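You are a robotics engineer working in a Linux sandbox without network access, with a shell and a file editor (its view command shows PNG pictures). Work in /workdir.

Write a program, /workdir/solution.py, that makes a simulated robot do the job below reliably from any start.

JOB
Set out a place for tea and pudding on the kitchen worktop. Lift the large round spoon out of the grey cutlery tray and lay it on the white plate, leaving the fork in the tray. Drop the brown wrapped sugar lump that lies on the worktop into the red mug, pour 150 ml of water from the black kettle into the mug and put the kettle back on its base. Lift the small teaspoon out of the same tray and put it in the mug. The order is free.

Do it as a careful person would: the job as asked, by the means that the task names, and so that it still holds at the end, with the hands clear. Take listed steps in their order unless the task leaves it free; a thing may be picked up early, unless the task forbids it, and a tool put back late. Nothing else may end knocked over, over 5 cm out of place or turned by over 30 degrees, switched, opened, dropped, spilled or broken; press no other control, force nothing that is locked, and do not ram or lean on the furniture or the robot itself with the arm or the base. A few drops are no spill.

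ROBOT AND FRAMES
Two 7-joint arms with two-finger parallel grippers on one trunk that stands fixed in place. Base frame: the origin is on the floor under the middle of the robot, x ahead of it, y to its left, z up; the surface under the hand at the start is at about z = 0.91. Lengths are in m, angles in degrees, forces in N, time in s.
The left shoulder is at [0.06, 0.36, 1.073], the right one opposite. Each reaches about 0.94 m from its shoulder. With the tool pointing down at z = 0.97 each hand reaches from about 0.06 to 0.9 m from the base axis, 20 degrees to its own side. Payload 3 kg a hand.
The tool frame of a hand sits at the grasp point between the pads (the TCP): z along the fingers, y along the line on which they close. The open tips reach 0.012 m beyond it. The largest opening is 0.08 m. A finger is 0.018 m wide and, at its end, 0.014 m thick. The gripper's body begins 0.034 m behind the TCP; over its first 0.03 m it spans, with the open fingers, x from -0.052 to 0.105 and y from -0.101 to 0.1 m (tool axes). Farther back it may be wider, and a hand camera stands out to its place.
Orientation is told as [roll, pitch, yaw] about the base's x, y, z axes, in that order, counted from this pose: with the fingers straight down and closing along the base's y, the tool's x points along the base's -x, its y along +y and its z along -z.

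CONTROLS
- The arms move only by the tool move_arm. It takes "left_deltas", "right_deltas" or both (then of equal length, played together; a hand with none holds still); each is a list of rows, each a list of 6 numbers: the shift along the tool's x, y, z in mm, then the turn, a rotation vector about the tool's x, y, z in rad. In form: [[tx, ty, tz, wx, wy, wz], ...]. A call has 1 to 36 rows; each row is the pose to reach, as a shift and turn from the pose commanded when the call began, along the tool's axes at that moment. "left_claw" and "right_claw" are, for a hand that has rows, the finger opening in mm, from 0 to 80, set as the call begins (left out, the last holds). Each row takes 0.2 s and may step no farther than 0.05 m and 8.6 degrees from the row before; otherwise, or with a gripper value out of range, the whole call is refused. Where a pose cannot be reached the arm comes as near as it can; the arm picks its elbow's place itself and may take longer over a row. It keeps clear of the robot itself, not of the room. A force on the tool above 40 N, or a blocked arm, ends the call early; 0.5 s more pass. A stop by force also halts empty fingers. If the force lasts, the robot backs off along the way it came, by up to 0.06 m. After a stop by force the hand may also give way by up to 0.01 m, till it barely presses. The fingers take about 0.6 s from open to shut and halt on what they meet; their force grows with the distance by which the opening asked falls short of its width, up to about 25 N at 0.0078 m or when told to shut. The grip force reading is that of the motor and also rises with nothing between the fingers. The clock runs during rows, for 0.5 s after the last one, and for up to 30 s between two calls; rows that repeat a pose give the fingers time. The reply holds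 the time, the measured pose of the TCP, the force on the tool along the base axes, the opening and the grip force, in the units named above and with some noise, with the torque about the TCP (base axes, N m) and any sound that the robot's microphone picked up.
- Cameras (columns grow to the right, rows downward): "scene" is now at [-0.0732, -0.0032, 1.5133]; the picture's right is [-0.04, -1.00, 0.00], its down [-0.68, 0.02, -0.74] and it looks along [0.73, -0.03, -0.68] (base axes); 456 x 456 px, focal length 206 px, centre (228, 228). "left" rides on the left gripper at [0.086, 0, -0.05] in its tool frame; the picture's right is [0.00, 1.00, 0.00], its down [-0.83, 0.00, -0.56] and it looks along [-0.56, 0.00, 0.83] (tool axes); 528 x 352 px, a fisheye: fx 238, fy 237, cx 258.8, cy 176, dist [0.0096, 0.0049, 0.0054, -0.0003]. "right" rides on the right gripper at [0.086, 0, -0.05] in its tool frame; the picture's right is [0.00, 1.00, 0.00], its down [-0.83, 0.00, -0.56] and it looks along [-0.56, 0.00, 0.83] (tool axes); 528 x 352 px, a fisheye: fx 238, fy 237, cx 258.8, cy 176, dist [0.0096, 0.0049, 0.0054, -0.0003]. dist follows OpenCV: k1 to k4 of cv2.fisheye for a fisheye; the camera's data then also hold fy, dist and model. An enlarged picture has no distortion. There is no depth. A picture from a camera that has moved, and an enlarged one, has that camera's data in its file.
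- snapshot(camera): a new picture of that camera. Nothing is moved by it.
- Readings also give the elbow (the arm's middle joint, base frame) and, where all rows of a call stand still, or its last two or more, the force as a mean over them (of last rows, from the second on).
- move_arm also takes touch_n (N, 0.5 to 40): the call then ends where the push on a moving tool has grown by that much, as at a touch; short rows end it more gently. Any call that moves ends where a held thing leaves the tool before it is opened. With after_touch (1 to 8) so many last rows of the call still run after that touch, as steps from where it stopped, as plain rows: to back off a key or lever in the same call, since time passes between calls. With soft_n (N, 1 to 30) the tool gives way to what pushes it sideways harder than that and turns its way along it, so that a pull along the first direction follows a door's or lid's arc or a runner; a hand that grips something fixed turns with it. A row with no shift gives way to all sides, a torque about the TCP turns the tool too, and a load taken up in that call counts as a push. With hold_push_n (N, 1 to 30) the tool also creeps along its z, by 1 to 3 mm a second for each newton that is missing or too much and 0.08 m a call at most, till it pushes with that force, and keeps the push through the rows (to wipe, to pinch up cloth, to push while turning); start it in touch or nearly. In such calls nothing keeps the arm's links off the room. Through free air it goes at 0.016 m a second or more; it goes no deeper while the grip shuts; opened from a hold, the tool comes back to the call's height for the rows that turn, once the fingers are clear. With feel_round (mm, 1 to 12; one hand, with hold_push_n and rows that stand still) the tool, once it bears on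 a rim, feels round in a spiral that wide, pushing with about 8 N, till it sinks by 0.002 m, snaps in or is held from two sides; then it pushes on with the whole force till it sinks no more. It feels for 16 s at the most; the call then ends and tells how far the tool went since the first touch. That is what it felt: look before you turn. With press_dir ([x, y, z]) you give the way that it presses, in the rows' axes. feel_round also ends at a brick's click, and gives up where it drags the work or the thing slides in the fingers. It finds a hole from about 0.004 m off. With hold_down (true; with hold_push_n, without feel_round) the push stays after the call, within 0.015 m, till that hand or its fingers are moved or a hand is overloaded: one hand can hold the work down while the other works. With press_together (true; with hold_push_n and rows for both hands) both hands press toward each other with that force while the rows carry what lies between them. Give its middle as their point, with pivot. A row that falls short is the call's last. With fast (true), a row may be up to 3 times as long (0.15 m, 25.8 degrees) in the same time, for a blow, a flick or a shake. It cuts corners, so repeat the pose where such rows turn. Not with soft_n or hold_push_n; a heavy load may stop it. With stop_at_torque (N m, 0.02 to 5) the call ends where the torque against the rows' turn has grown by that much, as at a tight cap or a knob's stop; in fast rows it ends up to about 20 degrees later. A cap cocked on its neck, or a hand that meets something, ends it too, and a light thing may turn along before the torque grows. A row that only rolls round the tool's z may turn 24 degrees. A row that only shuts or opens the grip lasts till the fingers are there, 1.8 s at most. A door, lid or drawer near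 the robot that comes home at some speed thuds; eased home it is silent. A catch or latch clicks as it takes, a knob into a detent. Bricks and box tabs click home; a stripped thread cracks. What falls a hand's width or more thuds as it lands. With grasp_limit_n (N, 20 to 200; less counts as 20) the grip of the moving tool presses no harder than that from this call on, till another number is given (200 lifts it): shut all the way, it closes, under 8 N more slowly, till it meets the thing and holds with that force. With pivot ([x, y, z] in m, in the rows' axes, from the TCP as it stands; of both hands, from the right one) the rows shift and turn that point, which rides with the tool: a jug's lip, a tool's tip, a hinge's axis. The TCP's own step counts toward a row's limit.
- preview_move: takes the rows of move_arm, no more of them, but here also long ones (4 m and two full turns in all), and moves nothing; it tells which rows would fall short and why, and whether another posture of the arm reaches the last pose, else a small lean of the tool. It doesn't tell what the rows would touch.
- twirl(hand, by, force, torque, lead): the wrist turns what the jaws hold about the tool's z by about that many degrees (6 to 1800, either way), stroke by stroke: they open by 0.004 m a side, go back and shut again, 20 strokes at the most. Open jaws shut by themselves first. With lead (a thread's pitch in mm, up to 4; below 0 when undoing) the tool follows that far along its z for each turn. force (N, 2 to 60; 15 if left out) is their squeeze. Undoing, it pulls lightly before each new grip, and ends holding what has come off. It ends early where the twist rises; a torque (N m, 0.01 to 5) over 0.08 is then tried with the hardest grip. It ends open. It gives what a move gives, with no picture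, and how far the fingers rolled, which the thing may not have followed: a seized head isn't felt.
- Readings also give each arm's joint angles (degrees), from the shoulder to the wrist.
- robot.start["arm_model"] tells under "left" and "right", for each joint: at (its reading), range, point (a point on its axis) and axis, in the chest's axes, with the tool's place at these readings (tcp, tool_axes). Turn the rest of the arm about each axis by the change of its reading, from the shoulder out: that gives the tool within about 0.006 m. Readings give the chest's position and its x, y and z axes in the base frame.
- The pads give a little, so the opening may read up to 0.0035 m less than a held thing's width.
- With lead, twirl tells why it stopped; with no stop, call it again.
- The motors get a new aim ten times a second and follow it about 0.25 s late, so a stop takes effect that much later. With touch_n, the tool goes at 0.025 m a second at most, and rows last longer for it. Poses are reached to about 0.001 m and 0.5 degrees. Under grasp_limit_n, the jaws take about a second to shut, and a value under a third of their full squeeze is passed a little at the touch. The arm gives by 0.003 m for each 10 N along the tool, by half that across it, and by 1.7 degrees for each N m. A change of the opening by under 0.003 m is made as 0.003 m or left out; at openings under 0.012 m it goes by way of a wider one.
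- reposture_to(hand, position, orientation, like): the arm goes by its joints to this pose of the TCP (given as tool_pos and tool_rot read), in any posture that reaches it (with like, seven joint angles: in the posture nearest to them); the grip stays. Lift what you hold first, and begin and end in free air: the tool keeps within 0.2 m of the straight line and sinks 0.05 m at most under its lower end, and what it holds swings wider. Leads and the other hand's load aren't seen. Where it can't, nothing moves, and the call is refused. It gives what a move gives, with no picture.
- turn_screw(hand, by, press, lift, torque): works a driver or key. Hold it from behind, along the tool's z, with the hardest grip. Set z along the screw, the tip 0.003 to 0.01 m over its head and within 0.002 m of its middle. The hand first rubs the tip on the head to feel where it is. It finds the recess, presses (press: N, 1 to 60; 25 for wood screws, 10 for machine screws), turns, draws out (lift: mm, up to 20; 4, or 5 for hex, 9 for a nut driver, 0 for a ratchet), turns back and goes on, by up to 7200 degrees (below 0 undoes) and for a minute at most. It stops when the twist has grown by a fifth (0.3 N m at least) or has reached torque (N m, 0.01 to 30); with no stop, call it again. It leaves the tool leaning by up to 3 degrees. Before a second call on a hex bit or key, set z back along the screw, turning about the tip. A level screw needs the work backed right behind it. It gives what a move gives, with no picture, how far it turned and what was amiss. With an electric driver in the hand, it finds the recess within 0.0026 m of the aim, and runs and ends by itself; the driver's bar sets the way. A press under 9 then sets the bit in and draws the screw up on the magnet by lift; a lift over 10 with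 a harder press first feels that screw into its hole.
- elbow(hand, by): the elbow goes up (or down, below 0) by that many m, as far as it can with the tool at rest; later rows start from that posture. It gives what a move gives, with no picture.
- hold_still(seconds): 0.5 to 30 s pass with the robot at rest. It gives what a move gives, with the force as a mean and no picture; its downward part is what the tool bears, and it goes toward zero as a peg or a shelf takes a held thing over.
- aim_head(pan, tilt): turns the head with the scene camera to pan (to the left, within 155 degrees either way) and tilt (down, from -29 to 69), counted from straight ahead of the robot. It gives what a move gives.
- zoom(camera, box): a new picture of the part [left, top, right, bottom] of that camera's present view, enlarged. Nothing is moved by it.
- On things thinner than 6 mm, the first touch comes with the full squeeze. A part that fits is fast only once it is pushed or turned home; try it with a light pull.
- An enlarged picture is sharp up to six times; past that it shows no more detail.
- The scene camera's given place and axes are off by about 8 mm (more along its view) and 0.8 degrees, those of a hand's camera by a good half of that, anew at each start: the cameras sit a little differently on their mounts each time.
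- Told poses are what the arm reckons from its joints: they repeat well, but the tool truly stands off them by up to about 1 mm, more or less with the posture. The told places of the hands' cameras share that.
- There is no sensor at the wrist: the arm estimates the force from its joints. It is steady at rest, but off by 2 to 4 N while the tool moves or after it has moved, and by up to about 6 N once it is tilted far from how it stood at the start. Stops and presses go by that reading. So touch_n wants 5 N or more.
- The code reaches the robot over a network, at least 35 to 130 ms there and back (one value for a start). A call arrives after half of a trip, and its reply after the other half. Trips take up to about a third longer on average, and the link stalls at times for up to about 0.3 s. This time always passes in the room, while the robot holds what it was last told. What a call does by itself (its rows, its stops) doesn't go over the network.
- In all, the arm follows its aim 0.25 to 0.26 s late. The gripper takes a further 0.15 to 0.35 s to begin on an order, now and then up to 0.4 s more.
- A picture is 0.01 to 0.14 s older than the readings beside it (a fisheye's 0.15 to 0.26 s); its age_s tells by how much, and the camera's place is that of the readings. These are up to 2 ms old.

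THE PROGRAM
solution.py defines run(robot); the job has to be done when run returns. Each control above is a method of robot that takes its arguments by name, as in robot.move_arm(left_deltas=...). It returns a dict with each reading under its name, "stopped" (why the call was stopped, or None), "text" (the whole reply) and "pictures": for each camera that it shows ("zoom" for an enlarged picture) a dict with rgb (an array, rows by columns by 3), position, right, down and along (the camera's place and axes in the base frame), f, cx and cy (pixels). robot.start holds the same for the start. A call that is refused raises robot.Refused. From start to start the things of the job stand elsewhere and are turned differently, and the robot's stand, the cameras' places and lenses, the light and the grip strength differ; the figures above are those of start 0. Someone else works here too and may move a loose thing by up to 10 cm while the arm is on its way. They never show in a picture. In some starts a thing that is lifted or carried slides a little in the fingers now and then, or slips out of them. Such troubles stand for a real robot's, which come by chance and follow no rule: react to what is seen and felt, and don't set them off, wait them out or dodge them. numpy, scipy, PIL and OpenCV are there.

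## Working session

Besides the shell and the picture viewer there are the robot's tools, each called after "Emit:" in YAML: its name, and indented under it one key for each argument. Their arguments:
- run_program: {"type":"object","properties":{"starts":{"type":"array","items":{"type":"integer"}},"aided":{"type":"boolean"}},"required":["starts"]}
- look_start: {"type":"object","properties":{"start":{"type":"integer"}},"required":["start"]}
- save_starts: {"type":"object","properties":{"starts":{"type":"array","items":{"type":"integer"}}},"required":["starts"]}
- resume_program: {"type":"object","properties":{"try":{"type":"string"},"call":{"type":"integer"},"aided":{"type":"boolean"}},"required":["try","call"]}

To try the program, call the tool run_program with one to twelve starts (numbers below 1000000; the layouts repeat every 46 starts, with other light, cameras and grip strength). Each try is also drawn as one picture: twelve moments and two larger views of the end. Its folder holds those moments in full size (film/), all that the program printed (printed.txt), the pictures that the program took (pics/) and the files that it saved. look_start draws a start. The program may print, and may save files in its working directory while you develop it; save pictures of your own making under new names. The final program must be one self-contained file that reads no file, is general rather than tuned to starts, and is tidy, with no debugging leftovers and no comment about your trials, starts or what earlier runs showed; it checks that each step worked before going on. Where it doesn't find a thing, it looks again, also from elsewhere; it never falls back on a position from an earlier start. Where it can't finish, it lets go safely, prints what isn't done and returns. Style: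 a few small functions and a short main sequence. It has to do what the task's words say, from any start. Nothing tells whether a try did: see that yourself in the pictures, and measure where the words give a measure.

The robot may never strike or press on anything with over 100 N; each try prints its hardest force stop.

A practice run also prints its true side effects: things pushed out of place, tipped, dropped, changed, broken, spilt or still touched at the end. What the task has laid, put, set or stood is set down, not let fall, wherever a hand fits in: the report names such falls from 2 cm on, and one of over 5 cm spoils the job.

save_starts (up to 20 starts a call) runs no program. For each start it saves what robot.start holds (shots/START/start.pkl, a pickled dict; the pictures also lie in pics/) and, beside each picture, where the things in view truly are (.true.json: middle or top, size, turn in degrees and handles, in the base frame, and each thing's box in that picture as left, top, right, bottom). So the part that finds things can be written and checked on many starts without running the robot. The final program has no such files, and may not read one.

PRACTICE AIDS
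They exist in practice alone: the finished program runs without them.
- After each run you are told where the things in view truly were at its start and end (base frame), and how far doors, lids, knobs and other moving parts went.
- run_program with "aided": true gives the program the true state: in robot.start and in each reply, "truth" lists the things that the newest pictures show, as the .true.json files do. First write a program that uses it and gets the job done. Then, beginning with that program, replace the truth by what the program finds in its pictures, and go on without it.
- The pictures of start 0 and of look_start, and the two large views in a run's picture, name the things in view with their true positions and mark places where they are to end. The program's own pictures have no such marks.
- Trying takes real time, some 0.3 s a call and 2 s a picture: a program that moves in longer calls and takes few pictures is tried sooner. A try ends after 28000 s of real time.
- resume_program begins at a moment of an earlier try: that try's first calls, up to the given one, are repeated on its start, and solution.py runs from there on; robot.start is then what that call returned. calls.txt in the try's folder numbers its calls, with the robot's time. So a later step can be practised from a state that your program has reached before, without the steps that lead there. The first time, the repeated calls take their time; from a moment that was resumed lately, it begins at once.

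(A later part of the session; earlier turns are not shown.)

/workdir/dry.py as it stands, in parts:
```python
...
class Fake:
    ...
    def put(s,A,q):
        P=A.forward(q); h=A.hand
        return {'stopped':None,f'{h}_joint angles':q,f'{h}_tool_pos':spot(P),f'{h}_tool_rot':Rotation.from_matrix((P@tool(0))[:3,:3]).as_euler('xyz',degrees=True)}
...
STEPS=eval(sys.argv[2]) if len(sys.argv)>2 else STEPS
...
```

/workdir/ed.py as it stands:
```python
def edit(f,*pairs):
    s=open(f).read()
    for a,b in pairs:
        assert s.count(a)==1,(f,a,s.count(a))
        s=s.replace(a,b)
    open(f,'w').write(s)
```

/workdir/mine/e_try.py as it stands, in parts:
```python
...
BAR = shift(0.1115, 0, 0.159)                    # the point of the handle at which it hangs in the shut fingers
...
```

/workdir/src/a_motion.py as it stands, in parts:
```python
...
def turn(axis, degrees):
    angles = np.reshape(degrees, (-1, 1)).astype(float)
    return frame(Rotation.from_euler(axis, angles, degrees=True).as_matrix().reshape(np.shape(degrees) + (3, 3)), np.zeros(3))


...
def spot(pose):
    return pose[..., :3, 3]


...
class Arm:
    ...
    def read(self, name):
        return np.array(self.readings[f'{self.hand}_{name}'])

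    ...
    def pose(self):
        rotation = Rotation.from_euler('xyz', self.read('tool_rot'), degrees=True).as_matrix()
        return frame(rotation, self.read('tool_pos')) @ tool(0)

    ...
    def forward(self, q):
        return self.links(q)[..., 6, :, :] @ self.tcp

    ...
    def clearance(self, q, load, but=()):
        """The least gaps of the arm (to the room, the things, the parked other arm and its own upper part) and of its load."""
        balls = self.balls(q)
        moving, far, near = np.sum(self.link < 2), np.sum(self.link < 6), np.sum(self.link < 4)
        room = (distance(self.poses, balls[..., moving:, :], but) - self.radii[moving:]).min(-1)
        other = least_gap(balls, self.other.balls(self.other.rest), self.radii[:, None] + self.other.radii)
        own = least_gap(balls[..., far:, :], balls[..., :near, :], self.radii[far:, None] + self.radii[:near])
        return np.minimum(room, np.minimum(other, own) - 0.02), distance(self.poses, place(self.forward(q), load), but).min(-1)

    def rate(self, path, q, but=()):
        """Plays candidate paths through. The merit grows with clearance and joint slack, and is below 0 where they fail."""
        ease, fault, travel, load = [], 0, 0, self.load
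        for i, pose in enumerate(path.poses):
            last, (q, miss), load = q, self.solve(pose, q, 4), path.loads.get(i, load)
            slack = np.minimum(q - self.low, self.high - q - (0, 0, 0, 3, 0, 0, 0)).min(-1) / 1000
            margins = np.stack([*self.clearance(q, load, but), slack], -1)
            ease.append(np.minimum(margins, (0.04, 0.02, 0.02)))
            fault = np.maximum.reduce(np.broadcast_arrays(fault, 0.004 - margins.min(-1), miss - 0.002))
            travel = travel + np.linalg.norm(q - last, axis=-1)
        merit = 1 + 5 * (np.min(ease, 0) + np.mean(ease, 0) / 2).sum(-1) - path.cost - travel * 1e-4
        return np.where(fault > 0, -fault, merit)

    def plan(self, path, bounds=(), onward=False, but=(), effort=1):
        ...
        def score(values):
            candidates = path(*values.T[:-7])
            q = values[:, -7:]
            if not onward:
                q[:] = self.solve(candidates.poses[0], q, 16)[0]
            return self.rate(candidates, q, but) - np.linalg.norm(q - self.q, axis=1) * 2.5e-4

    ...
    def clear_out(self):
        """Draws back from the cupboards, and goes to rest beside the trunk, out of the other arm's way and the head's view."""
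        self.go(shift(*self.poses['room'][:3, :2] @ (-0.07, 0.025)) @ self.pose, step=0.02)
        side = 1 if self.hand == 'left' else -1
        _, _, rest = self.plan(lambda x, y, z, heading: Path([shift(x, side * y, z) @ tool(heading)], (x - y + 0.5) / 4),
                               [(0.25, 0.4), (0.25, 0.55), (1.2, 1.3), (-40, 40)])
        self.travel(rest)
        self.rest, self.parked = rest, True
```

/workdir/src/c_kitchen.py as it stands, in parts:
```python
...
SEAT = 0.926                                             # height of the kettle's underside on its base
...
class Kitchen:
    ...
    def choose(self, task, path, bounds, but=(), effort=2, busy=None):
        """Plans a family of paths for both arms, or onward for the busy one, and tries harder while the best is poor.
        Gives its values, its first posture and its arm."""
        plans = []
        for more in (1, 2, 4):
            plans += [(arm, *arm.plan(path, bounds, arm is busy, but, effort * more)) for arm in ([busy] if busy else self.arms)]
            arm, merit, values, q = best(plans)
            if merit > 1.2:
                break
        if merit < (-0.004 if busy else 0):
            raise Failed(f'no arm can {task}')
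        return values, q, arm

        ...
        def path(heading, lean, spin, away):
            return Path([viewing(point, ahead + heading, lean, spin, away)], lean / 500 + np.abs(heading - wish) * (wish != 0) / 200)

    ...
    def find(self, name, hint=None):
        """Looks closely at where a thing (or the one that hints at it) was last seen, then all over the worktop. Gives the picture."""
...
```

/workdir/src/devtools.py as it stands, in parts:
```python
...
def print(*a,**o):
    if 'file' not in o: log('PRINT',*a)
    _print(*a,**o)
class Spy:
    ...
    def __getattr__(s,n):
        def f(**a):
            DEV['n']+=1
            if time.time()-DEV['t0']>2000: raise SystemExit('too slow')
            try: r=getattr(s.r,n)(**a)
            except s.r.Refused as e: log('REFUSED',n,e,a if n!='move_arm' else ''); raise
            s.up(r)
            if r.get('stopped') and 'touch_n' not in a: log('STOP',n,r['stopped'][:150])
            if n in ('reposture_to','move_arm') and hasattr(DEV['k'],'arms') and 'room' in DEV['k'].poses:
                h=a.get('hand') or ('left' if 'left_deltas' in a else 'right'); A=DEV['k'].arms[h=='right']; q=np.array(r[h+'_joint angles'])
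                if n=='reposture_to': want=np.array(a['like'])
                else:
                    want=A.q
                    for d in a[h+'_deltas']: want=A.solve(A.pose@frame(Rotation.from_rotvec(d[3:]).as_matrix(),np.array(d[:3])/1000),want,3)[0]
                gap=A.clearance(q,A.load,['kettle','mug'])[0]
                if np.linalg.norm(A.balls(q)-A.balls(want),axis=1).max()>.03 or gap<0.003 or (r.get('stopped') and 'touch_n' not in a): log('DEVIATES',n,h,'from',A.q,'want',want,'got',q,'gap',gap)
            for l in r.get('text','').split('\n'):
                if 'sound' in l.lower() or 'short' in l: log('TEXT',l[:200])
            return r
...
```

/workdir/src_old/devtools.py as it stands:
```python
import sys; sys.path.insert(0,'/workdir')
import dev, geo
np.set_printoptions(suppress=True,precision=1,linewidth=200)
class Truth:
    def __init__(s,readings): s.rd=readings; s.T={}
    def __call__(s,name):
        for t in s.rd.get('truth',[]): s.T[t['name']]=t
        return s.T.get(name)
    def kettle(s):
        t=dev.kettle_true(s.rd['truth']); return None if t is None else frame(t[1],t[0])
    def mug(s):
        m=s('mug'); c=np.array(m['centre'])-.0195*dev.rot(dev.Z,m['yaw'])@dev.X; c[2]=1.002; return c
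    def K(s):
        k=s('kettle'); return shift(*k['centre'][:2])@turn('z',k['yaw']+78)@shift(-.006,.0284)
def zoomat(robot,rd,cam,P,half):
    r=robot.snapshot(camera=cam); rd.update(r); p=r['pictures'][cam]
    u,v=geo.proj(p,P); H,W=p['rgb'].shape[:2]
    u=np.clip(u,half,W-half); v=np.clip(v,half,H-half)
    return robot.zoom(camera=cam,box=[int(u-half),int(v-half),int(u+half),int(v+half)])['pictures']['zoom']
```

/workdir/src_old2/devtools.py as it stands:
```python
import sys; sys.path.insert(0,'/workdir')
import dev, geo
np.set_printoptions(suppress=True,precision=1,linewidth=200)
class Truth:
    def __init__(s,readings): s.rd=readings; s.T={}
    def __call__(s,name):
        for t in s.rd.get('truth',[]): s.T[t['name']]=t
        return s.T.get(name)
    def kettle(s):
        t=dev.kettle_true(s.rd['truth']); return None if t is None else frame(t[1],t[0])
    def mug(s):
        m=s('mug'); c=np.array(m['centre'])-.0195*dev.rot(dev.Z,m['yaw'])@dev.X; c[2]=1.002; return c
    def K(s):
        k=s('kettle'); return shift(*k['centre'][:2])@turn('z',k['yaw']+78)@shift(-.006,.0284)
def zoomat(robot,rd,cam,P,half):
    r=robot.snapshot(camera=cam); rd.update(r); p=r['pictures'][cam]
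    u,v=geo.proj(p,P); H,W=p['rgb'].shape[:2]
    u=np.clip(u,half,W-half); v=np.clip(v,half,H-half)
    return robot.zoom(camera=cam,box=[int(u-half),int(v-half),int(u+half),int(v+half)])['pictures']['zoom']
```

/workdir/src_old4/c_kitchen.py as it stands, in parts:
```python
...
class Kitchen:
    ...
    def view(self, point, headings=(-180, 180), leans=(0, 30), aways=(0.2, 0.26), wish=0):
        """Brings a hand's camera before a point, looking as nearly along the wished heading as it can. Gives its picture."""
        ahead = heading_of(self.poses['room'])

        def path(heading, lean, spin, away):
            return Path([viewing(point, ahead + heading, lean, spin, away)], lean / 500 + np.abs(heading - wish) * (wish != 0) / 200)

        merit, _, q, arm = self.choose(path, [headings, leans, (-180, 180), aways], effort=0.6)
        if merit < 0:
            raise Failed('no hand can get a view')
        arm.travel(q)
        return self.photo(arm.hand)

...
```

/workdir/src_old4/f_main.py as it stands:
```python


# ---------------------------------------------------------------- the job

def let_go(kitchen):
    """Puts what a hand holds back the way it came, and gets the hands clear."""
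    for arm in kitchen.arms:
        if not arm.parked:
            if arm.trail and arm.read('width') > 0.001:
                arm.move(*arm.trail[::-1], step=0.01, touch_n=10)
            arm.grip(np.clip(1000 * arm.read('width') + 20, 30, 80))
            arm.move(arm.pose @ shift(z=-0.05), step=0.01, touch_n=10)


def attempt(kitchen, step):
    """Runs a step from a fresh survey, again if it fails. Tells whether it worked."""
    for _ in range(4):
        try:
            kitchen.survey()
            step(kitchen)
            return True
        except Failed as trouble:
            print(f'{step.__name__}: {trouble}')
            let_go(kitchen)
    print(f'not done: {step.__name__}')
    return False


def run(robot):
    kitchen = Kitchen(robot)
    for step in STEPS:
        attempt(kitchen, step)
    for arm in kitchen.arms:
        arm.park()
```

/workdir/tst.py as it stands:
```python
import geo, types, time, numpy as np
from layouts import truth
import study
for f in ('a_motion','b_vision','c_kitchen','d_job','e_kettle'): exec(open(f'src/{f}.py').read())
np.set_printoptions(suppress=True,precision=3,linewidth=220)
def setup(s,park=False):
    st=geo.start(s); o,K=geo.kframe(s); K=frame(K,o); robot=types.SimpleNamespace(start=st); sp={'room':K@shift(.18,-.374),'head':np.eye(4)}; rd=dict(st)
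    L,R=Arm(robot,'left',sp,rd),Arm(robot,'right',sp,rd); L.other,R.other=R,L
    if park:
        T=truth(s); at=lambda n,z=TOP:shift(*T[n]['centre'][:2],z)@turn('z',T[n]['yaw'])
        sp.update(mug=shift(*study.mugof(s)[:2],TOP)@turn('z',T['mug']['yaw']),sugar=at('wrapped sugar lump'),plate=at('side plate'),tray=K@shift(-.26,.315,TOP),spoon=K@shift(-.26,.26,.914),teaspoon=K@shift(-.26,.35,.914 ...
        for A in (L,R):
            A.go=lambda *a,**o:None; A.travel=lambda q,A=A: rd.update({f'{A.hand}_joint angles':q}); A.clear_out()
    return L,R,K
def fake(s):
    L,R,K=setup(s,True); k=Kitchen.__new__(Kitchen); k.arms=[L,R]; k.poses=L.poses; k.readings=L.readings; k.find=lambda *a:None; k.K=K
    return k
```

```bash
cd /workdir; cat > /tmp/p.py <<'EOF'
from ed import edit
edit('src/a_motion.py',
("np.minimum(room, np.minimum(other, own) - 0.02)","np.minimum(room, np.minimum(other - 0.045, own - 0.02))"),
("    def rate(self, path, q, but=()):\n","    def rate(self, path, q, but, leeway):\n"),
("- path.cost - travel * 1e-4\n        return np.where(fault > 0, -fault, merit)","- path.cost - travel * 1e-4 - 50 * fault\n        return np.where(fault > leeway, -fault, merit)"),
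("self.rate(candidates, q, but) - ","self.rate(candidates, q, but, 0.004 * onward) - "),
("(x - y + 0.5) / 4),\n                               [(0.25, 0.4), (0.25, 0.55), (1.2, 1.3), (-40, 40)])","(x - y + 0.5) / 2),\n                               [(0.15, 0.4), (0.25, 0.6), (1.2, 1.3), (-70, 70)], effort=2)"),
)
edit('src/c_kitchen.py',("if merit < (-0.004 if busy else 0):","if merit < 0:"))
EOF
PYTHONPATH=. python3 /tmp/p.py
cat > build.sh <<'EOF'
#!/bin/bash
# usage: build.sh [extra text | final]
cd /workdir
if [ "$1" = final ]; then cat src/[a-f]_*.py | grep -vE '^ +log\(' > solution.py; else cat src/[a-f]_*.py src/devtools.py > solution.py; echo "$1" >> solution.py; fi
python3 -m py_compile solution.py && wc -l solution.py
EOF
cat > h13.py <<'EOF'
exec(open('tst.py').read().split("if __name__")[0])
np.set_printoptions(precision=2)
for s in range(46):
    k=fake(s); print(s,*[(spot(A.pose) if 0 else spot(A.forward(A.rest)),A.rest.round().astype(int).tolist(),round(float(A.clearance(A.rest,A.load)[0]),3)) for A in k.arms])
EOF
export OMP_NUM_THREADS=1 OPENBLAS_NUM_THREADS=1; time python3 h13.py | sed 's/array//g'
```

```text
0 (([0.3 , 0.6 , 1.28]), [-32, -38, -9, 123, -5, 95, 5], 0.092) (([ 0.15, -0.6 ,  1.2 ]), [41, 77, -147, 141, 34, 110, -52], 0.05)
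1 (([0.22, 0.6 , 1.2 ]), [56, 71, -144, 138, 35, 106, -40], 0.129) (([ 0.39, -0.31,  1.3 ]), [15, -38, -4, 120, -3, 98, 32], 0.047)
2 (([0.29, 0.6 , 1.3 ]), [-39, -38, -5, 120, -3, 98, -4], 0.082) (([ 0.15, -0.6 ,  1.2 ]), [34, 81, -147, 140, 36, 114, -102], 0.06)
3 (([0.3 , 0.6 , 1.28]), [-33, -37, -8, 122, -5, 95, -2], 0.093) (([ 0.28, -0.6 ,  1.3 ]), [-45, -38, -1, 120, -1, 98, -3], 0.041)
4 (([0.3 , 0.6 , 1.26]), [-36, -38, -5, 126, -3, 92, 28], 0.084) (([ 0.2, -0.6,  1.3]), [-53, -46, -4, 125, -3, 101, -58], 0.04)
5 (([0.22, 0.6 , 1.2 ]), [50, 74, -144, 137, 37, 109, -36], 0.063) (([ 0.15, -0.6 ,  1.2 ]), [42, 76, -148, 141, 34, 109, -96], 0.119)
6 (([0.31, 0.6 , 1.23]), [-30, -38, -9, 130, -6, 87, -18], 0.082) (([ 0.23, -0.6 ,  1.2 ]), [56, 71, -145, 138, 35, 106, -79], 0.154)
7 (([0.15, 0.6 , 1.2 ]), [40, 78, -147, 141, 34, 111, -59], 0.125) (([ 0.15, -0.59,  1.21]), [34, 81, -148, 139, 36, 115, -85], 0.086)
8 (([0.3, 0.6, 1.3]), [-24, -38, -13, 119, -8, 98, 6], 0.107) (([ 0.22, -0.6 ,  1.3 ]), [-48, -45, -5, 124, -4, 101, 14], 0.041)
9 (([0.29, 0.6 , 1.3 ]), [-47, -38, 0, 120, 0, 98, -23], 0.072) (([ 0.15, -0.6 ,  1.2 ]), [43, 76, -148, 141, 33, 109, -69], 0.054)
10 (([0.29, 0.6 , 1.29]), [-44, -38, -2, 121, -1, 97, -8], 0.077) (([ 0.15, -0.6 ,  1.2 ]), [47, 74, -149, 142, 31, 107, -83], 0.067)
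11 (([0.28, 0.6 , 1.3 ]), [-42, -38, -3, 120, -2, 98, 3], 0.079) (([ 0.15, -0.6 ,  1.2 ]), [42, 76, -148, 141, 34, 109, -85], 0.053)
12 (([0.29, 0.6 , 1.3 ]), [-50, -38, 3, 121, 2, 97, -20], 0.068) (([ 0.39, -0.37,  1.3 ]), [-10, -38, 5, 120, 3, 98, -13], 0.04)
13 (([0.29, 0.6 , 1.3 ]), [-33, -38, -8, 120, -5, 98, 14], 0.091) (([ 0.15, -0.59,  1.2 ]), [41, 78, -148, 142, 34, 111, -67], 0.046)
14 (([0.15, 0.6 , 1.2 ]), [43, 76, -148, 141, 33, 109, -78], 0.113) (([ 0.15, -0.53,  1.21]), [61, 78, -158, 145, 23, 111, -142], 0.04)
15 (([0.28, 0.6 , 1.3 ]), [-41, -38, -4, 120, -2, 98, 25], 0.08) (([ 0.22, -0.6 ,  1.3 ]), [-54, -44, -1, 124, -1, 100, -51], 0.045)
16 (([0.21, 0.6 , 1.2 ]), [54, 72, -145, 139, 35, 106, -49], 0.144) (([ 0.28, -0.6 ,  1.3 ]), [-35, -40, -8, 121, -5, 98, 4], 0.046)
17 (([0.3 , 0.6 , 1.29]), [-41, -38, -3, 121, -2, 96, -6], 0.081) (([ 0.15, -0.6 ,  1.2 ]), [47, 74, -149, 142, 31, 107, -44], 0.05)
18 (([0.31, 0.6 , 1.28]), [-23, -38, -13, 122, -8, 95, 8], 0.109) (([ 0.28, -0.6 ,  1.3 ]), [-40, -38, -4, 120, -3, 98, -3], 0.042)
19 (([0.32, 0.6 , 1.26]), [-26, -38, -11, 126, -7, 91, -9], 0.103) (([ 0.29, -0.6 ,  1.3 ]), [-35, -38, -7, 120, -4, 98, -36], 0.058)
20 (([0.19, 0.6 , 1.2 ]), [44, 78, -145, 139, 37, 111, -115], 0.145) (([ 0.29, -0.6 ,  1.3 ]), [-36, -38, -7, 120, -4, 98, -8], 0.047)
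21 (([0.3 , 0.6 , 1.27]), [-43, -38, -1, 125, -1, 93, 13], 0.077) (([ 0.38, -0.36,  1.29]), [2, -39, -1, 122, -1, 97, 70], 0.044)
22 (([0.23, 0.6 , 1.2 ]), [56, 71, -144, 138, 35, 106, -30], 0.151) (([ 0.25, -0.6 ,  1.3 ]), [-54, -42, 1, 123, 1, 99, -25], 0.044)
23 (([0.29, 0.6 , 1.29]), [-37, -38, -6, 121, -4, 97, -8], 0.084) (([ 0.29, -0.6 ,  1.3 ]), [-32, -38, -8, 120, -5, 97, 9], 0.079)
24 (([0.15, 0.6 , 1.2 ]), [37, 80, -147, 141, 35, 112, -172], 0.136) (([ 0.25, -0.6 ,  1.3 ]), [-55, -42, 2, 123, 1, 99, -34], 0.042)
25 (([0.31, 0.6 , 1.26]), [-33, -37, -7, 126, -4, 91, -20], 0.091) (([ 0.17, -0.6 ,  1.2 ]), [49, 73, -148, 141, 32, 106, -41], 0.056)
26 (([0.29, 0.6 , 1.3 ]), [-40, -38, -4, 120, -2, 98, 13], 0.081) (([ 0.28, -0.6 ,  1.3 ]), [-41, -38, -4, 120, -2, 98, -3], 0.042)
27 (([0.28, 0.6 , 1.3 ]), [-42, -38, -3, 120, -2, 98, 19], 0.079) (([ 0.4 , -0.31,  1.23]), [7, -39, 0, 131, 0, 88, 21], 0.043)
28 (([0.15, 0.6 , 1.2 ]), [45, 75, -148, 142, 32, 108, -80], 0.14) (([ 0.28, -0.6 ,  1.29]), [-40, -38, -5, 121, -3, 97, -5], 0.045)
29 (([0.29, 0.6 , 1.3 ]), [-35, -38, -7, 120, -4, 98, 4], 0.087) (([ 0.25, -0.6 ,  1.3 ]), [-43, -41, -5, 122, -3, 99, -28], 0.044)
30 (([0.32, 0.6 , 1.2 ]), [-29, -38, -10, 134, -6, 83, -13], 0.099) (([ 0.28, -0.6 ,  1.3 ]), [-45, -39, -1, 121, -1, 98, -2], 0.045)
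31 (([0.15, 0.6 , 1.2 ]), [48, 73, -149, 142, 31, 106, -70], 0.111) (([ 0.39, -0.47,  1.2 ]), [-18, -38, -1, 135, -1, 83, -58], 0.042)
32 (([0.15, 0.6 , 1.2 ]), [36, 80, -147, 140, 35, 113, -54], 0.126) (([ 0.22, -0.6 ,  1.28]), [-46, -47, -6, 129, -4, 98, -118], 0.041)
33 (([0.3 , 0.6 , 1.29]), [-29, -38, -10, 122, -6, 96, -9], 0.097) (([ 0.25, -0.6 ,  1.3 ]), [-51, -42, -1, 123, -1, 99, -64], 0.048)
34 (([0.3 , 0.6 , 1.28]), [-32, -38, -8, 123, -5, 95, -48], 0.092) (([ 0.28, -0.6 ,  1.3 ]), [-43, -38, -2, 120, -1, 98, -5], 0.044)
35 (([0.29, 0.6 , 1.3 ]), [-32, -38, -9, 120, -5, 97, -23], 0.092) (([ 0.29, -0.6 ,  1.3 ]), [-45, -38, -1, 120, -1, 98, -17], 0.053)
36 (([0.31, 0.6 , 1.3 ]), [-39, -36, -3, 119, -2, 96, -27], 0.071) (([ 0.15, -0.6 ,  1.2 ]), [35, 80, -147, 141, 36, 113, -71], 0.102)
37 (([0.27, 0.6 , 1.3 ]), [-40, -40, -5, 121, -3, 99, 2], 0.074) (([ 0.24, -0.6 ,  1.3 ]), [-54, -43, 0, 123, 0, 100, -48], 0.049)
38 (([0.22, 0.6 , 1.2 ]), [56, 71, -144, 138, 35, 105, -58], 0.15) (([ 0.25, -0.6 ,  1.26]), [-41, -44, -6, 129, -4, 95, -70], 0.043)
39 (([0.3 , 0.6 , 1.29]), [-22, -38, -15, 120, -9, 97, -4], 0.114) (([ 0.24, -0.6 ,  1.3 ]), [-34, -44, -11, 123, -7, 100, 4], 0.072)
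40 (([0.29, 0.6 , 1.3 ]), [-41, -38, -3, 121, -2, 97, 15], 0.08) (([ 0.39, -0.35,  1.3 ]), [12, -39, -6, 121, -4, 98, 63], 0.041)
41 (([0.28, 0.6 , 1.3 ]), [-52, -38, 3, 120, 2, 98, -38], 0.065) (([ 0.29, -0.6 ,  1.3 ]), [-35, -38, -7, 120, -4, 98, -16], 0.055)
42 (([0.23, 0.6 , 1.2 ]), [55, 71, -144, 138, 35, 106, -44], 0.084) (([ 0.16, -0.54,  1.2 ]), [62, 78, -156, 146, 25, 109, -94], 0.04)
43 (([0.29, 0.6 , 1.3 ]), [-33, -38, -8, 120, -5, 98, -14], 0.09) (([ 0.29, -0.6 ,  1.3 ]), [-33, -38, -8, 120, -5, 98, -33], 0.055)
44 (([0.29, 0.6 , 1.28]), [-51, -38, 3, 123, 2, 95, 0], 0.067) (([ 0.28, -0.6 ,  1.3 ]), [-43, -38, -2, 120, -1, 98, -31], 0.062)
45 (([0.29, 0.6 , 1.3 ]), [-38, -38, -5, 120, -3, 98, -17], 0.07) (([ 0.3, -0.6,  1.3]), [-21, -38, -15, 119, -9, 98, -9], 0.115)
real	0m21.856s
user	0m21.627s
sys	0m0.172s
```

```bash
cd /workdir; cat > /tmp/p.py <<'EOF'
from ed import edit
edit('src/a_motion.py',
("(x - y + 0.5) / 2),\n                               [(0.15, 0.4), (0.25, 0.6), (1.2, 1.3), (-70, 70)], effort=2)","(x - y + 0.5) / 4),\n                               [(0.25, 0.4), (0.25, 0.55), (1.2, 1.3), (-40, 40)])"),
)
EOF
PYTHONPATH=. python3 /tmp/p.py; cat dry.py; cat layouts.py | head -30
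```

```text
exec(open('tst.py').read().split("if __name__")[0])
import sys, traceback
exec(open('src/f_main.py').read())
def log(*a): pass
class Fake:
    Refused=KeyError
    def __init__(s,k): s.k=k; s.n=0; s.dist=0; s.worst=1; s.w=0
    def put(s,A,q):
        P=A.forward(q); h=A.hand
        return {'stopped':None,f'{h}_joint angles':q,f'{h}_tool_pos':spot(P),f'{h}_tool_rot':Rotation.from_matrix((P@tool(0))[:3,:3]).as_euler('xyz',degrees=True)}
    def reposture_to(s,hand,position,orientation,like):
        A=s.k.arms[hand=='right']; s.n+=1; s.dist+=np.abs(A.q-like).max()
        s.worst=min(s.worst,A.clearance(np.linspace(A.q,like,20),A.load)[0].min()); return s.put(A,np.array(like))
    def move_arm(s,**a):
        h='left' if 'left_deltas' in a else 'right'; A=s.k.arms[h=='right']; q=A.q
        for d in a[h+'_deltas']:
            q,m=A.solve(A.pose@frame(Rotation.from_rotvec(d[3:]).as_matrix(),np.array(d[:3])/1000),q,5)
            g=A.clearance(q,A.load,['kettle','mug'])[0]
            if g<0: g=(distance(A.poses,A.balls(q)[3:],['kettle','mug'])-A.radii[3:]).min() if g>-.02 else g
            if m>.003 or g<0:
                n=sys._getframe(3).f_code.co_name; BAD[n]=(round(max(BAD.get(n,(0,1))[0],float(m)),3),round(min(BAD.get(n,(0,1))[1],float(g)),3))
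        if VERB and sys._getframe(3).f_code.co_name in ('aim','pour_water','serve','set_kettle_down'): _print(sys._getframe(3).f_code.co_name,len(a[h+'_deltas']),q.round(),'miss %.3f gap %.3f'%(m,g))
        r=s.put(A,q)
        if h+'_claw' in a:
            c=a[h+'_claw']; r[h+'_width']=c/1000 if c else {'stroke':.022,'seize_kettle':0}.get(sys._getframe(2).f_code.co_name,.01)
        return r
def sees(k,p,name,near=None,reach=0): return True
Kitchen.sees=sees; Kitchen.stays=sees
class Pic:
    features={'brown':0,'red':0}
    def sample(s,f,p):
        r=np.ones(p.shape[:-1]); n=sys._getframe(1).f_code.co_name
        if n=='teaspoon_in_mug' and K_.tea is not None:
            i=int((K_.tea-heading_of(K_.poses['mug']))%360//2); r=np.roll(np.r_[np.zeros((6,3)),r[6:]],i-3,0)
        return r
Kitchen.photo=lambda *a:Pic()
def survey(k):
    for a in k.arms: a.park()
Kitchen.survey=survey
fit=lambda p,n,pose,*a,**o:(pose,1)
def in_hand(arm,p,g,slide=0):
    if sys._getframe(1).f_code.co_name=='pour_water': return BAR@turn('z',YAW)@inv(BAR)@g
    return rocked(K_.g) if sys._getframe(1).f_code.co_name=='gauge' else g
_pour=pour
def pour(k,arm,g,*a): k.g=g; _pour(k,arm,g,*a)
water=lambda *a: min(150,K_.volume+30*(sys._getframe(2).f_locals['dry']>88))
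_rel=release
def release(arm,*a):
    n=sys._getframe(1).f_code.co_name
    if n=='stand_teaspoon': K_.tea=np.degrees(np.arctan2(-arm.pose[1,2],-arm.pose[0,2]))
    if n=='lay_spoon': K_.laid=1
    _rel(arm,*a)
locate=lambda *a:(K_.poses['plate'],K_.laid)
def log(*a):
    if a[0]=='pour plan': OUT.append('pour:%.2f'%a[1])
_ch=Kitchen.choose
def choose(k,*a,**o):
    M[:]=[]; r=_ch(k,*a,**o); n=a[0].replace('the ','').replace('handle ','').replace(' kettle','').replace(' ','_')
    if max(M)<1.25 or len(M)>2 or n in('pour','turn','lift'): OUT.append(f"{n}:{r[2].hand[0]}{max(M):.2f}{'+'*((len(M)-1)//2)}")
    return r
M=[]; _pl=Arm.plan
def plan(*a,**o): r=_pl(*a,**o); M.append(r[0]); return r
Arm.plan=plan
Kitchen.choose=choose
_rt=Arm.route; RT=[]
def route(A,g,sh):
    t=time.time()
    try: r=_rt(A,g,sh)
    except Failed:
        OUT.append(f'ROUTE {A.hand} {A.q.round().tolist()} {g.round().tolist()} {np.array(A.clearance(np.array([A.q,g]),A.load)).round(3).tolist()}'); raise
    RT.append(time.time()-t); return r
Arm.route=route
_print=print
def print(*a,**o): OUT.append('<<'+' '.join(map(str,a))+'>>')
STEPS=eval(sys.argv[2]) if len(sys.argv)>2 else STEPS
import os; VERB=os.environ.get('VERB')
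for s in eval(sys.argv[1]):
    OUT=[]; BAD={}; RT[:]=[0]; t=time.time(); L,R,K=setup(s,True); P=L.poses; del P['base']
    K_=k=Kitchen.__new__(Kitchen); k.arms=[L,R]; k.poses=P; k.readings=L.readings; k.robot=Fake(k); k.tea=None; k.volume=0; k.laid=0; YAW=float(os.environ.get('YAW',RNG.uniform(-8,8)))
    for A in (L,R): A.robot=k.robot; del A.go, A.travel; A.note(k.robot.put(A,A.rest))
    _K=Kitchen; Kitchen=type('K',(),{'__new__':lambda c,r:k,'find':_K.find,'survey':survey,'get_ready':lambda k:True,'park':survey})
    try: run(None)
    except Exception: OUT.append(traceback.format_exc()[-600:])
    Kitchen=_K
    _print(s,*dict.fromkeys(OUT),BAD or '',f'| yaw {YAW:.0f} legs {k.robot.n} {k.robot.dist:.0f} worst {k.robot.worst:.3f} {time.time()-t:.0f}s route {sum(RT):.0f} max {max(RT):.1f}',flush=True)
import json,pickle,glob,numpy as np
def truth(s):
    th={}
    for c in ['scene','left','right']:
        for t in json.load(open(f'shots/{s}/pics/000_{c}.true.json'))['things']:
            th[t['name']]=t
    return th
if __name__=='__main__':
  seen=set()
  for s in range(46):
    for n,t in truth(s).items():
        if n not in seen: seen.add(n); print(s,t)
  for s in range(46):
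    th=truth(s); k=th['kettle']; a=np.radians(k['yaw']+78); R=np.array([[np.cos(a),np.sin(a)],[-np.sin(a),np.cos(a)]])
    o=np.array(k['centre'][:2])
    f=lambda p:R@(np.array(p[:2])-o)
    out=f'{s:2d} robot {f([0,0]).round(3)} {np.degrees(a):.0f} '
    for n in ['spoon tray','spoon','teaspoon','side plate','wrapped sugar lump','mug']:
        if n in th: out+=f"{n[:6]} {f(th[n]['centre']).round(3)} "
    d=pickle.load(open(f'shots/{s}/start.pkl','rb'))
    print(out, 'mugyaw',round(th['mug']['yaw']-np.degrees(a)),th['mug']['size'],th['kettle']['size'],d['pictures']['scene']['f'],d['pictures']['left']['f'])
```

```bash
cd /workdir; cat > /tmp/p.py <<'EOF'
from ed import edit
edit('dry.py',
("        r=s.put(A,q)\n","        r=s.put(A,q); r[h+'_contact_force']=[0,0,-12*(sys._getframe(3).f_code.co_name=='pour_water')]\n"),
("_pour=pour\n","""locate_kettle=lambda p,pts:(K_.poses['kettle'],1)
def near_base(k,z): return z.arm.pose@inv(BAR@turn('z',YAW)@inv(BAR)@z.grasp) if sys._getframe(1).f_code.co_name=='pour_water' or spot(z.arm.pose@inv(z.grasp))[2]>SEAT+.004 else sys._getframe(1).f_locals['seat']
def sugar_in_mug(k): k.find('mug'); return 'sugar' not in k.poses
_pour=pour
"""),
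("STEPS=eval(sys.argv[2]) if len(sys.argv)>2 else STEPS\n","STEPS[1]=(drop_sugar,sugar_in_mug)\nSTEPS=eval(sys.argv[2]) if len(sys.argv)>2 else STEPS\n"),
)
EOF
PYTHONPATH=. python3 /tmp/p.py; export OMP_NUM_THREADS=1 OPENBLAS_NUM_THREADS=1; (timeout 500 python3 dry.py "[12,1]" & timeout 500 python3 dry.py "[27,40]"; wait)
```

```text
27 pour:r1.49 turn:r1.04++ turn:l1.57 lift:r1.47  | yaw 4 legs 76 2977 worst 0.021 50s route 1 max 0.1
12 pour:r1.26+ turn:r1.03++ turn:r1.55 lift:r1.28+ sugar:l1.12++  | yaw 4 legs 119 4495 worst 0.005 90s route 5 max 0.6
40 pour:r1.36 turn:r0.99++ turn:r1.54 lift:r1.41 teaspoon:r1.23  | yaw 2 legs 73 2493 worst 0.006 50s route 1 max 0.2
1 pour:r1.44 turn:r0.97++ turn:r1.56 lift:r1.45 teaspoon:r1.21  | yaw -4 legs 63 2236 worst 0.021 49s route 1 max 0.1
```

```bash
cd /workdir; sed -i 's/>2000: raise SystemExit/>3000: raise SystemExit/' src/devtools.py; ./build.sh ''
```

```text
1411 solution.py
```

Emit:
run_program:
  starts: [12,27,36,40,30,25]
  aided: true

```text
start 12: the program ran to its end; ended at 666 s after 363 calls; force stops 0; side effects: none; picture: runs/042_start12/film.png
truly, at the start (base frame, m): spoon middle [0.4, 0.125, 0.917], turned 0.0 degrees; side plate middle [0.311, -0.089, 0.921], turned -8.0 degrees; wrapped sugar lump middle [0.371, -0.448, 0.916], turned 84.0 degrees; mug middle [0.418, -0.273, 0.956], turned 32.0 degrees; kettle middle [0.666, -0.164, 1.03], turned -78.0 degrees; teaspoon middle [0.4, 0.215, 0.917], turned 0.0 degrees; kettle lid middle [0.661, -0.139, 1.136], turned to -0.0 degrees (shut 0.0, open 82.0); spoon tray middle [0.4, 0.18, 0.925], turned 90.0 degrees
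truly, at the end (base frame, m): spoon middle [0.311, -0.083, 0.934], turned -115.0 degrees; side plate middle [0.311, -0.089, 0.921], turned -7.0 degrees; mug middle [0.415, -0.271, 0.956], turned 33.0 degrees; kettle middle [0.629, -0.13, 1.03], turned 175.0 degrees; teaspoon middle [0.387, -0.295, 0.976], turned 58.0 degrees; kettle lid middle [0.654, -0.132, 1.136], turned to -0.0 degrees (shut 0.0, open 82.0); tap lever middle [0.623, 0.526, 1.064], turned to -0.0 degrees (shut 0.0, open 28.0); dish cloth middle [0.608, 0.605, 0.997], its own corners [[0.633, 0.57, 0.944], [0.598, 0.656, 0.957], [0.579, 0.651, 0.958], [0.611, 0.564, 0.945]], 20% lying open
truly, parts that move: kettle lid turns from 0 (shut) to 82 (open) degrees: -0 at the start, -0 to -0 on the way, -0 at the end; tap lever turns from 0 (shut) to 28 (open) degrees: -0 at the start, -0 to -0 on the way, -0 at the end; kettle switch turns from 0 (shut) to 14 (open) degrees: 0 at the start, 0 to 0 on the way, 0 at the end; cutlery drawer slides from 0 (shut) to 420 (open) mm: 0 at the start, 0 to 0 on the way, 0 at the end; portion drawer slides from 0 (shut) to 420 (open) mm: 0 at the start, 0 to 0 on the way, 0 at the end; glass cupboard door turns from 0 (shut) to 95 (open) degrees: 0 at the start, 0 to 0 on the way, 0 at the end; plate cupboard door turns from 0 (shut) to 95 (open) degrees: 0 at the start, 0 to 0 on the way, 0 at the end; fridge door turns from 0 (shut) to 105 (open) degrees: 0 at the start, 0 to 0 on the way, 0 at the end

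start 27: the program ran to its end; ended at 624 s after 340 calls; force stops 0; side effects: none; picture: runs/042_start27/film.png
truly, at the start (base frame, m): spoon middle [0.45, 0.175, 0.917], turned 0.0 degrees; side plate middle [0.435, 0.0, 0.921], turned -90.0 degrees; wrapped sugar lump middle [0.497, -0.285, 0.916], turned -34.0 degrees; mug middle [0.47, -0.172, 0.956], turned -1.0 degrees; kettle middle [0.716, -0.114, 1.03], turned -78.0 degrees; teaspoon middle [0.45, 0.265, 0.917], turned 0.0 degrees; spoon tray middle [0.45, 0.23, 0.925], turned 90.0 degrees; kettle lid middle [0.711, -0.089, 1.136], turned to -0.0 degrees (shut 0.0, open 82.0); fork middle [0.45, 0.315, 0.917], turned 0.0 degrees; kettle switch middle [0.63, -0.157, 0.948], turned to 0.0 degrees (shut 0.0, open 14.0)
truly, at the end (base frame, m): spoon middle [0.437, 0.002, 0.935], turned -98.0 degrees; side plate middle [0.435, 0.0, 0.921], turned -90.0 degrees; mug middle [0.469, -0.168, 0.956], turned 5.0 degrees; kettle middle [0.68, -0.078, 1.03], turned 170.0 degrees; teaspoon middle [0.445, -0.177, 0.971], turned 45.0 degrees; tap lever middle [0.673, 0.576, 1.064], turned to -0.0 degrees (shut 0.0, open 28.0); kettle lid middle [0.705, -0.082, 1.136], turned to -0.0 degrees (shut 0.0, open 82.0); dish cloth middle [0.658, 0.655, 0.997], its own corners [[0.683, 0.62, 0.944], [0.648, 0.706, 0.957], [0.629, 0.701, 0.958], [0.661, 0.614, 0.945]], 20% lying open; fork middle [0.45, 0.314, 0.917], turned 0.0 degrees; cutlery drawer middle [0.498, -0.19, 0.797], slid to 0.0 (shut 0.0, open 0.42)
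truly, parts that move: kettle lid turns from 0 (shut) to 82 (open) degrees: -0 at the start, -0 to -0 on the way, -0 at the end; kettle switch turns from 0 (shut) to 14 (open) degrees: 0 at the start, 0 to 0 on the way, 0 at the end; tap lever turns from 0 (shut) to 28 (open) degrees: -0 at the start, -0 to -0 on the way, -0 at the end; cutlery drawer slides from 0 (shut) to 420 (open) mm: 0 at the start, 0 to 0 on the way, 0 at the end; portion drawer slides from 0 (shut) to 420 (open) mm: 0 at the start, 0 to 0 on the way, 0 at the end; dishwasher start key slides from 0 (shut) to 3 (open) mm: -0 at the start, -0 to -0 on the way, -0 at the end; dishwasher door turns from 0 (shut) to 89 (open) degrees: 0 at the start, 0 to 0 on the way, 0 at the end

start 36: the program ran to its end; ended at 636 s after 331 calls; force stops 0; side effects: none; picture: runs/042_start36/film.png
truly, at the start (base frame, m): spoon middle [0.55, -0.025, 0.917], turned 0.0 degrees; side plate middle [0.528, -0.247, 0.921], turned -3.0 degrees; wrapped sugar lump middle [0.507, -0.482, 0.916], turned 42.0 degrees; mug middle [0.565, -0.622, 0.956], turned -172.0 degrees; kettle middle [0.816, -0.314, 1.03], turned -78.0 degrees; teaspoon middle [0.55, 0.065, 0.917], turned 0.0 degrees; kettle lid middle [0.811, -0.289, 1.136], turned to -0.0 degrees (shut 0.0, open 82.0); kettle switch middle [0.73, -0.357, 0.948], turned to 0.0 degrees (shut 0.0, open 14.0); spoon tray middle [0.55, 0.03, 0.925], turned 90.0 degrees
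truly, at the end (base frame, m): spoon middle [0.533, -0.242, 0.934], turned -99.0 degrees; side plate middle [0.528, -0.247, 0.921], turned -3.0 degrees; mug middle [0.565, -0.597, 0.956], turned -174.0 degrees; kettle middle [0.782, -0.269, 1.03], turned 144.0 degrees; kettle base top [0.81, -0.285, 0.927], turned 0.0 degrees
truly, parts that move: kettle lid turns from 0 (shut) to 82 (open) degrees: -0 at the start, -0 to -0 on the way, -0 at the end; kettle switch turns from 0 (shut) to 14 (open) degrees: 0 at the start, 0 to 0 on the way, 0 at the end; cutlery drawer slides from 0 (shut) to 420 (open) mm: 0 at the start, 0 to 0 on the way, 0 at the end; portion drawer slides from 0 (shut) to 420 (open) mm: 0 at the start, 0 to 0 on the way, 0 at the end; dishwasher power key slides from 0 (shut) to 3 (open) mm: -0 at the start, -0 to -0 on the way, -0 at the end; dishwasher eco key slides from 0 (shut) to 3 (open) mm: -0 at the start, -0 to -0 on the way, -0 at the end; dishwasher quick key slides from 0 (shut) to 3 (open) mm: -0 at the start, -0 to -0 on the way, -0 at the end; dishwasher rinse key slides from 0 (shut) to 3 (open) mm: -0 at the start, -0 to -0 on the way, -0 at the end

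start 40: the program ran to its end; ended at 786 s after 445 calls; force stops 0; side effects: none; picture: runs/042_start40/film.png
truly, at the start (base frame, m): spoon middle [0.45, 0.175, 0.917], turned 0.0 degrees; side plate middle [0.41, -0.01, 0.921], turned 0.0 degrees; wrapped sugar lump middle [0.511, -0.313, 0.916], turned 165.0 degrees; mug middle [0.5, -0.19, 0.956], turned 52.0 degrees; kettle middle [0.716, -0.114, 1.03], turned -78.0 degrees; teaspoon middle [0.45, 0.265, 0.917], turned 0.0 degrees; kettle lid middle [0.711, -0.089, 1.136], turned to -0.0 degrees (shut 0.0, open 82.0); kettle switch middle [0.63, -0.157, 0.948], turned to 0.0 degrees (shut 0.0, open 14.0); spoon tray middle [0.45, 0.23, 0.925], turned 90.0 degrees
truly, at the end (base frame, m): spoon middle [0.402, -0.018, 0.934], turned 71.0 degrees; side plate middle [0.41, -0.01, 0.921], turned 0.0 degrees; mug middle [0.493, -0.19, 0.956], turned 57.0 degrees; kettle middle [0.677, -0.078, 1.03], turned 168.0 degrees; teaspoon middle [0.479, -0.198, 0.971], turned -48.0 degrees; kettle lid middle [0.702, -0.083, 1.136], turned to -0.0 degrees (shut 0.0, open 82.0); tap lever middle [0.673, 0.576, 1.064], turned to -0.0 degrees (shut 0.0, open 28.0); dish cloth middle [0.658, 0.655, 0.997], its own corners [[0.683, 0.62, 0.944], [0.648, 0.706, 0.957], [0.629, 0.701, 0.958], [0.661, 0.614, 0.945]], 20% lying open; cutlery drawer middle [0.498, -0.19, 0.797], slid to 0.0 (shut 0.0, open 0.42); fork middle [0.451, 0.315, 0.917], turned 0.0 degrees
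truly, parts that move: kettle lid turns from 0 (shut) to 82 (open) degrees: -0 at the start, -0 to -0 on the way, -0 at the end; kettle switch turns from 0 (shut) to 14 (open) degrees: 0 at the start, 0 to 0 on the way, 0 at the end; tap lever turns from 0 (shut) to 28 (open) degrees: -0 at the start, -0 to -0 on the way, -0 at the end; cutlery drawer slides from 0 (shut) to 420 (open) mm: 0 at the start, 0 to 0 on the way, 0 at the end; portion drawer slides from 0 (shut) to 420 (open) mm: 0 at the start, 0 to 0 on the way, 0 at the end; dishwasher door turns from 0 (shut) to 89 (open) degrees: 0 at the start, 0 to 0 on the way, 0 at the end
the sugar has been moved
the sugar has been moved
the sugar has been moved
the sugar has been moved

start 30: the program ran to its end; ended at 662 s after 368 calls; force stops 0; side effects: none; picture: runs/042_start30/film.png
truly, at the start (base frame, m): spoon middle [0.6, 0.325, 0.917], turned 0.0 degrees; side plate middle [0.57, 0.146, 0.921], turned 8.0 degrees; wrapped sugar lump middle [0.778, -0.195, 0.916], turned -36.0 degrees; mug middle [0.494, -0.253, 0.956], turned 132.0 degrees; kettle middle [0.866, 0.036, 1.03], turned -78.0 degrees; teaspoon middle [0.6, 0.415, 0.917], turned 0.0 degrees; spoon tray middle [0.6, 0.38, 0.925], turned 90.0 degrees; fork middle [0.6, 0.465, 0.917], turned 0.0 degrees; kettle lid middle [0.861, 0.061, 1.136], turned to -0.0 degrees (shut 0.0, open 82.0)
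truly, at the end (base frame, m): spoon middle [0.571, 0.126, 0.933], turned 75.0 degrees; side plate middle [0.57, 0.146, 0.921], turned 8.0 degrees; mug middle [0.491, -0.228, 0.956], turned 139.0 degrees; kettle middle [0.83, 0.066, 1.03], turned 177.0 degrees; teaspoon middle [0.501, -0.25, 0.971], turned 85.0 degrees
truly, parts that move: kettle lid turns from 0 (shut) to 82 (open) degrees: -0 at the start, -0 to -0 on the way, -0 at the end; drinks cupboard door turns from 0 (shut) to 105 (open) degrees: 0 at the start, 0 to 0 on the way, 0 at the end; plate cupboard door turns from 0 (shut) to 95 (open) degrees: 0 at the start, 0 to 0 on the way, 0 at the end; kettle switch turns from 0 (shut) to 14 (open) degrees: 0 at the start, 0 to 0 on the way, 0 at the end; cutlery drawer slides from 0 (shut) to 420 (open) mm: 0 at the start, 0 to 0 on the way, 0 at the end; dishwasher start key slides from 0 (shut) to 3 (open) mm: -0 at the start, -0 to -0 on the way, -0 at the end; dishwasher rinse key slides from 0 (shut) to 3 (open) mm: -0 at the start, -0 to -0 on the way, -0 at the end; dishwasher quick key slides from 0 (shut) to 3 (open) mm: -0 at the start, -0 to -0 on the way, -0 at the end

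start 25: the program ran to its end; ended at 779 s after 455 calls; force stops 0; side effects: none; picture: runs/042_start25/film.png
truly, at the start (base frame, m): spoon middle [0.6, 0.325, 0.917], turned 0.0 degrees; side plate middle [0.56, 0.14, 0.921], turned 0.0 degrees; wrapped sugar lump middle [0.652, 0.001, 0.916], turned 5.0 degrees; mug middle [0.737, -0.217, 0.956], turned 138.0 degrees; kettle middle [0.866, 0.036, 1.03], turned -78.0 degrees; teaspoon middle [0.6, 0.415, 0.917], turned 0.0 degrees; kettle lid middle [0.861, 0.061, 1.136], turned to -0.0 degrees (shut 0.0, open 82.0); spoon tray middle [0.6, 0.38, 0.925], turned 90.0 degrees; kettle switch middle [0.78, -0.007, 0.948], turned to 0.0 degrees (shut 0.0, open 14.0); fork middle [0.6, 0.465, 0.917], turned 0.0 degrees
truly, at the end (base frame, m): spoon middle [0.554, 0.123, 0.933], turned 74.0 degrees; side plate middle [0.56, 0.14, 0.921], turned 0.0 degrees; wrapped sugar lump middle [0.652, 0.001, 0.916], turned 5.0 degrees; mug middle [0.739, -0.22, 0.956], turned 147.0 degrees; kettle middle [0.832, 0.078, 1.03], turned 159.0 degrees; kettle base top [0.86, 0.065, 0.927], turned 0.0 degrees; teaspoon middle [0.752, -0.244, 0.973], turned 73.0 degrees
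truly, parts that move: kettle lid turns from 0 (shut) to 82 (open) degrees: -0 at the start, -0 to -0 on the way, -0 at the end; kettle switch turns from 0 (shut) to 14 (open) degrees: 0 at the start, 0 to 0 on the way, 0 at the end; drinks cupboard door turns from 0 (shut) to 105 (open) degrees: 0 at the start, 0 to 0 on the way, 0 at the end; plate cupboard door turns from 0 (shut) to 95 (open) degrees: 0 at the start, 0 to 0 on the way, 0 at the end; cutlery drawer slides from 0 (shut) to 420 (open) mm: 0 at the start, 0 to 0 on the way, 0 at the end; portion drawer slides from 0 (shut) to 420 (open) mm: 0 at the start, 0 to 0 on the way, 0 at the end; tap lever turns from 0 (shut) to 28 (open) degrees: -0 at the start, -0 to -0 on the way, -0 at the end; dishwasher door turns from 0 (shut) to 89 (open) degrees: 0 at the start, 0 to 0 on the way, 0 at the end
the sugar has been moved
the sugar has been moved
the sugar has been moved
the sugar has been moved
the sugar has been moved
not done: drop sugar
```

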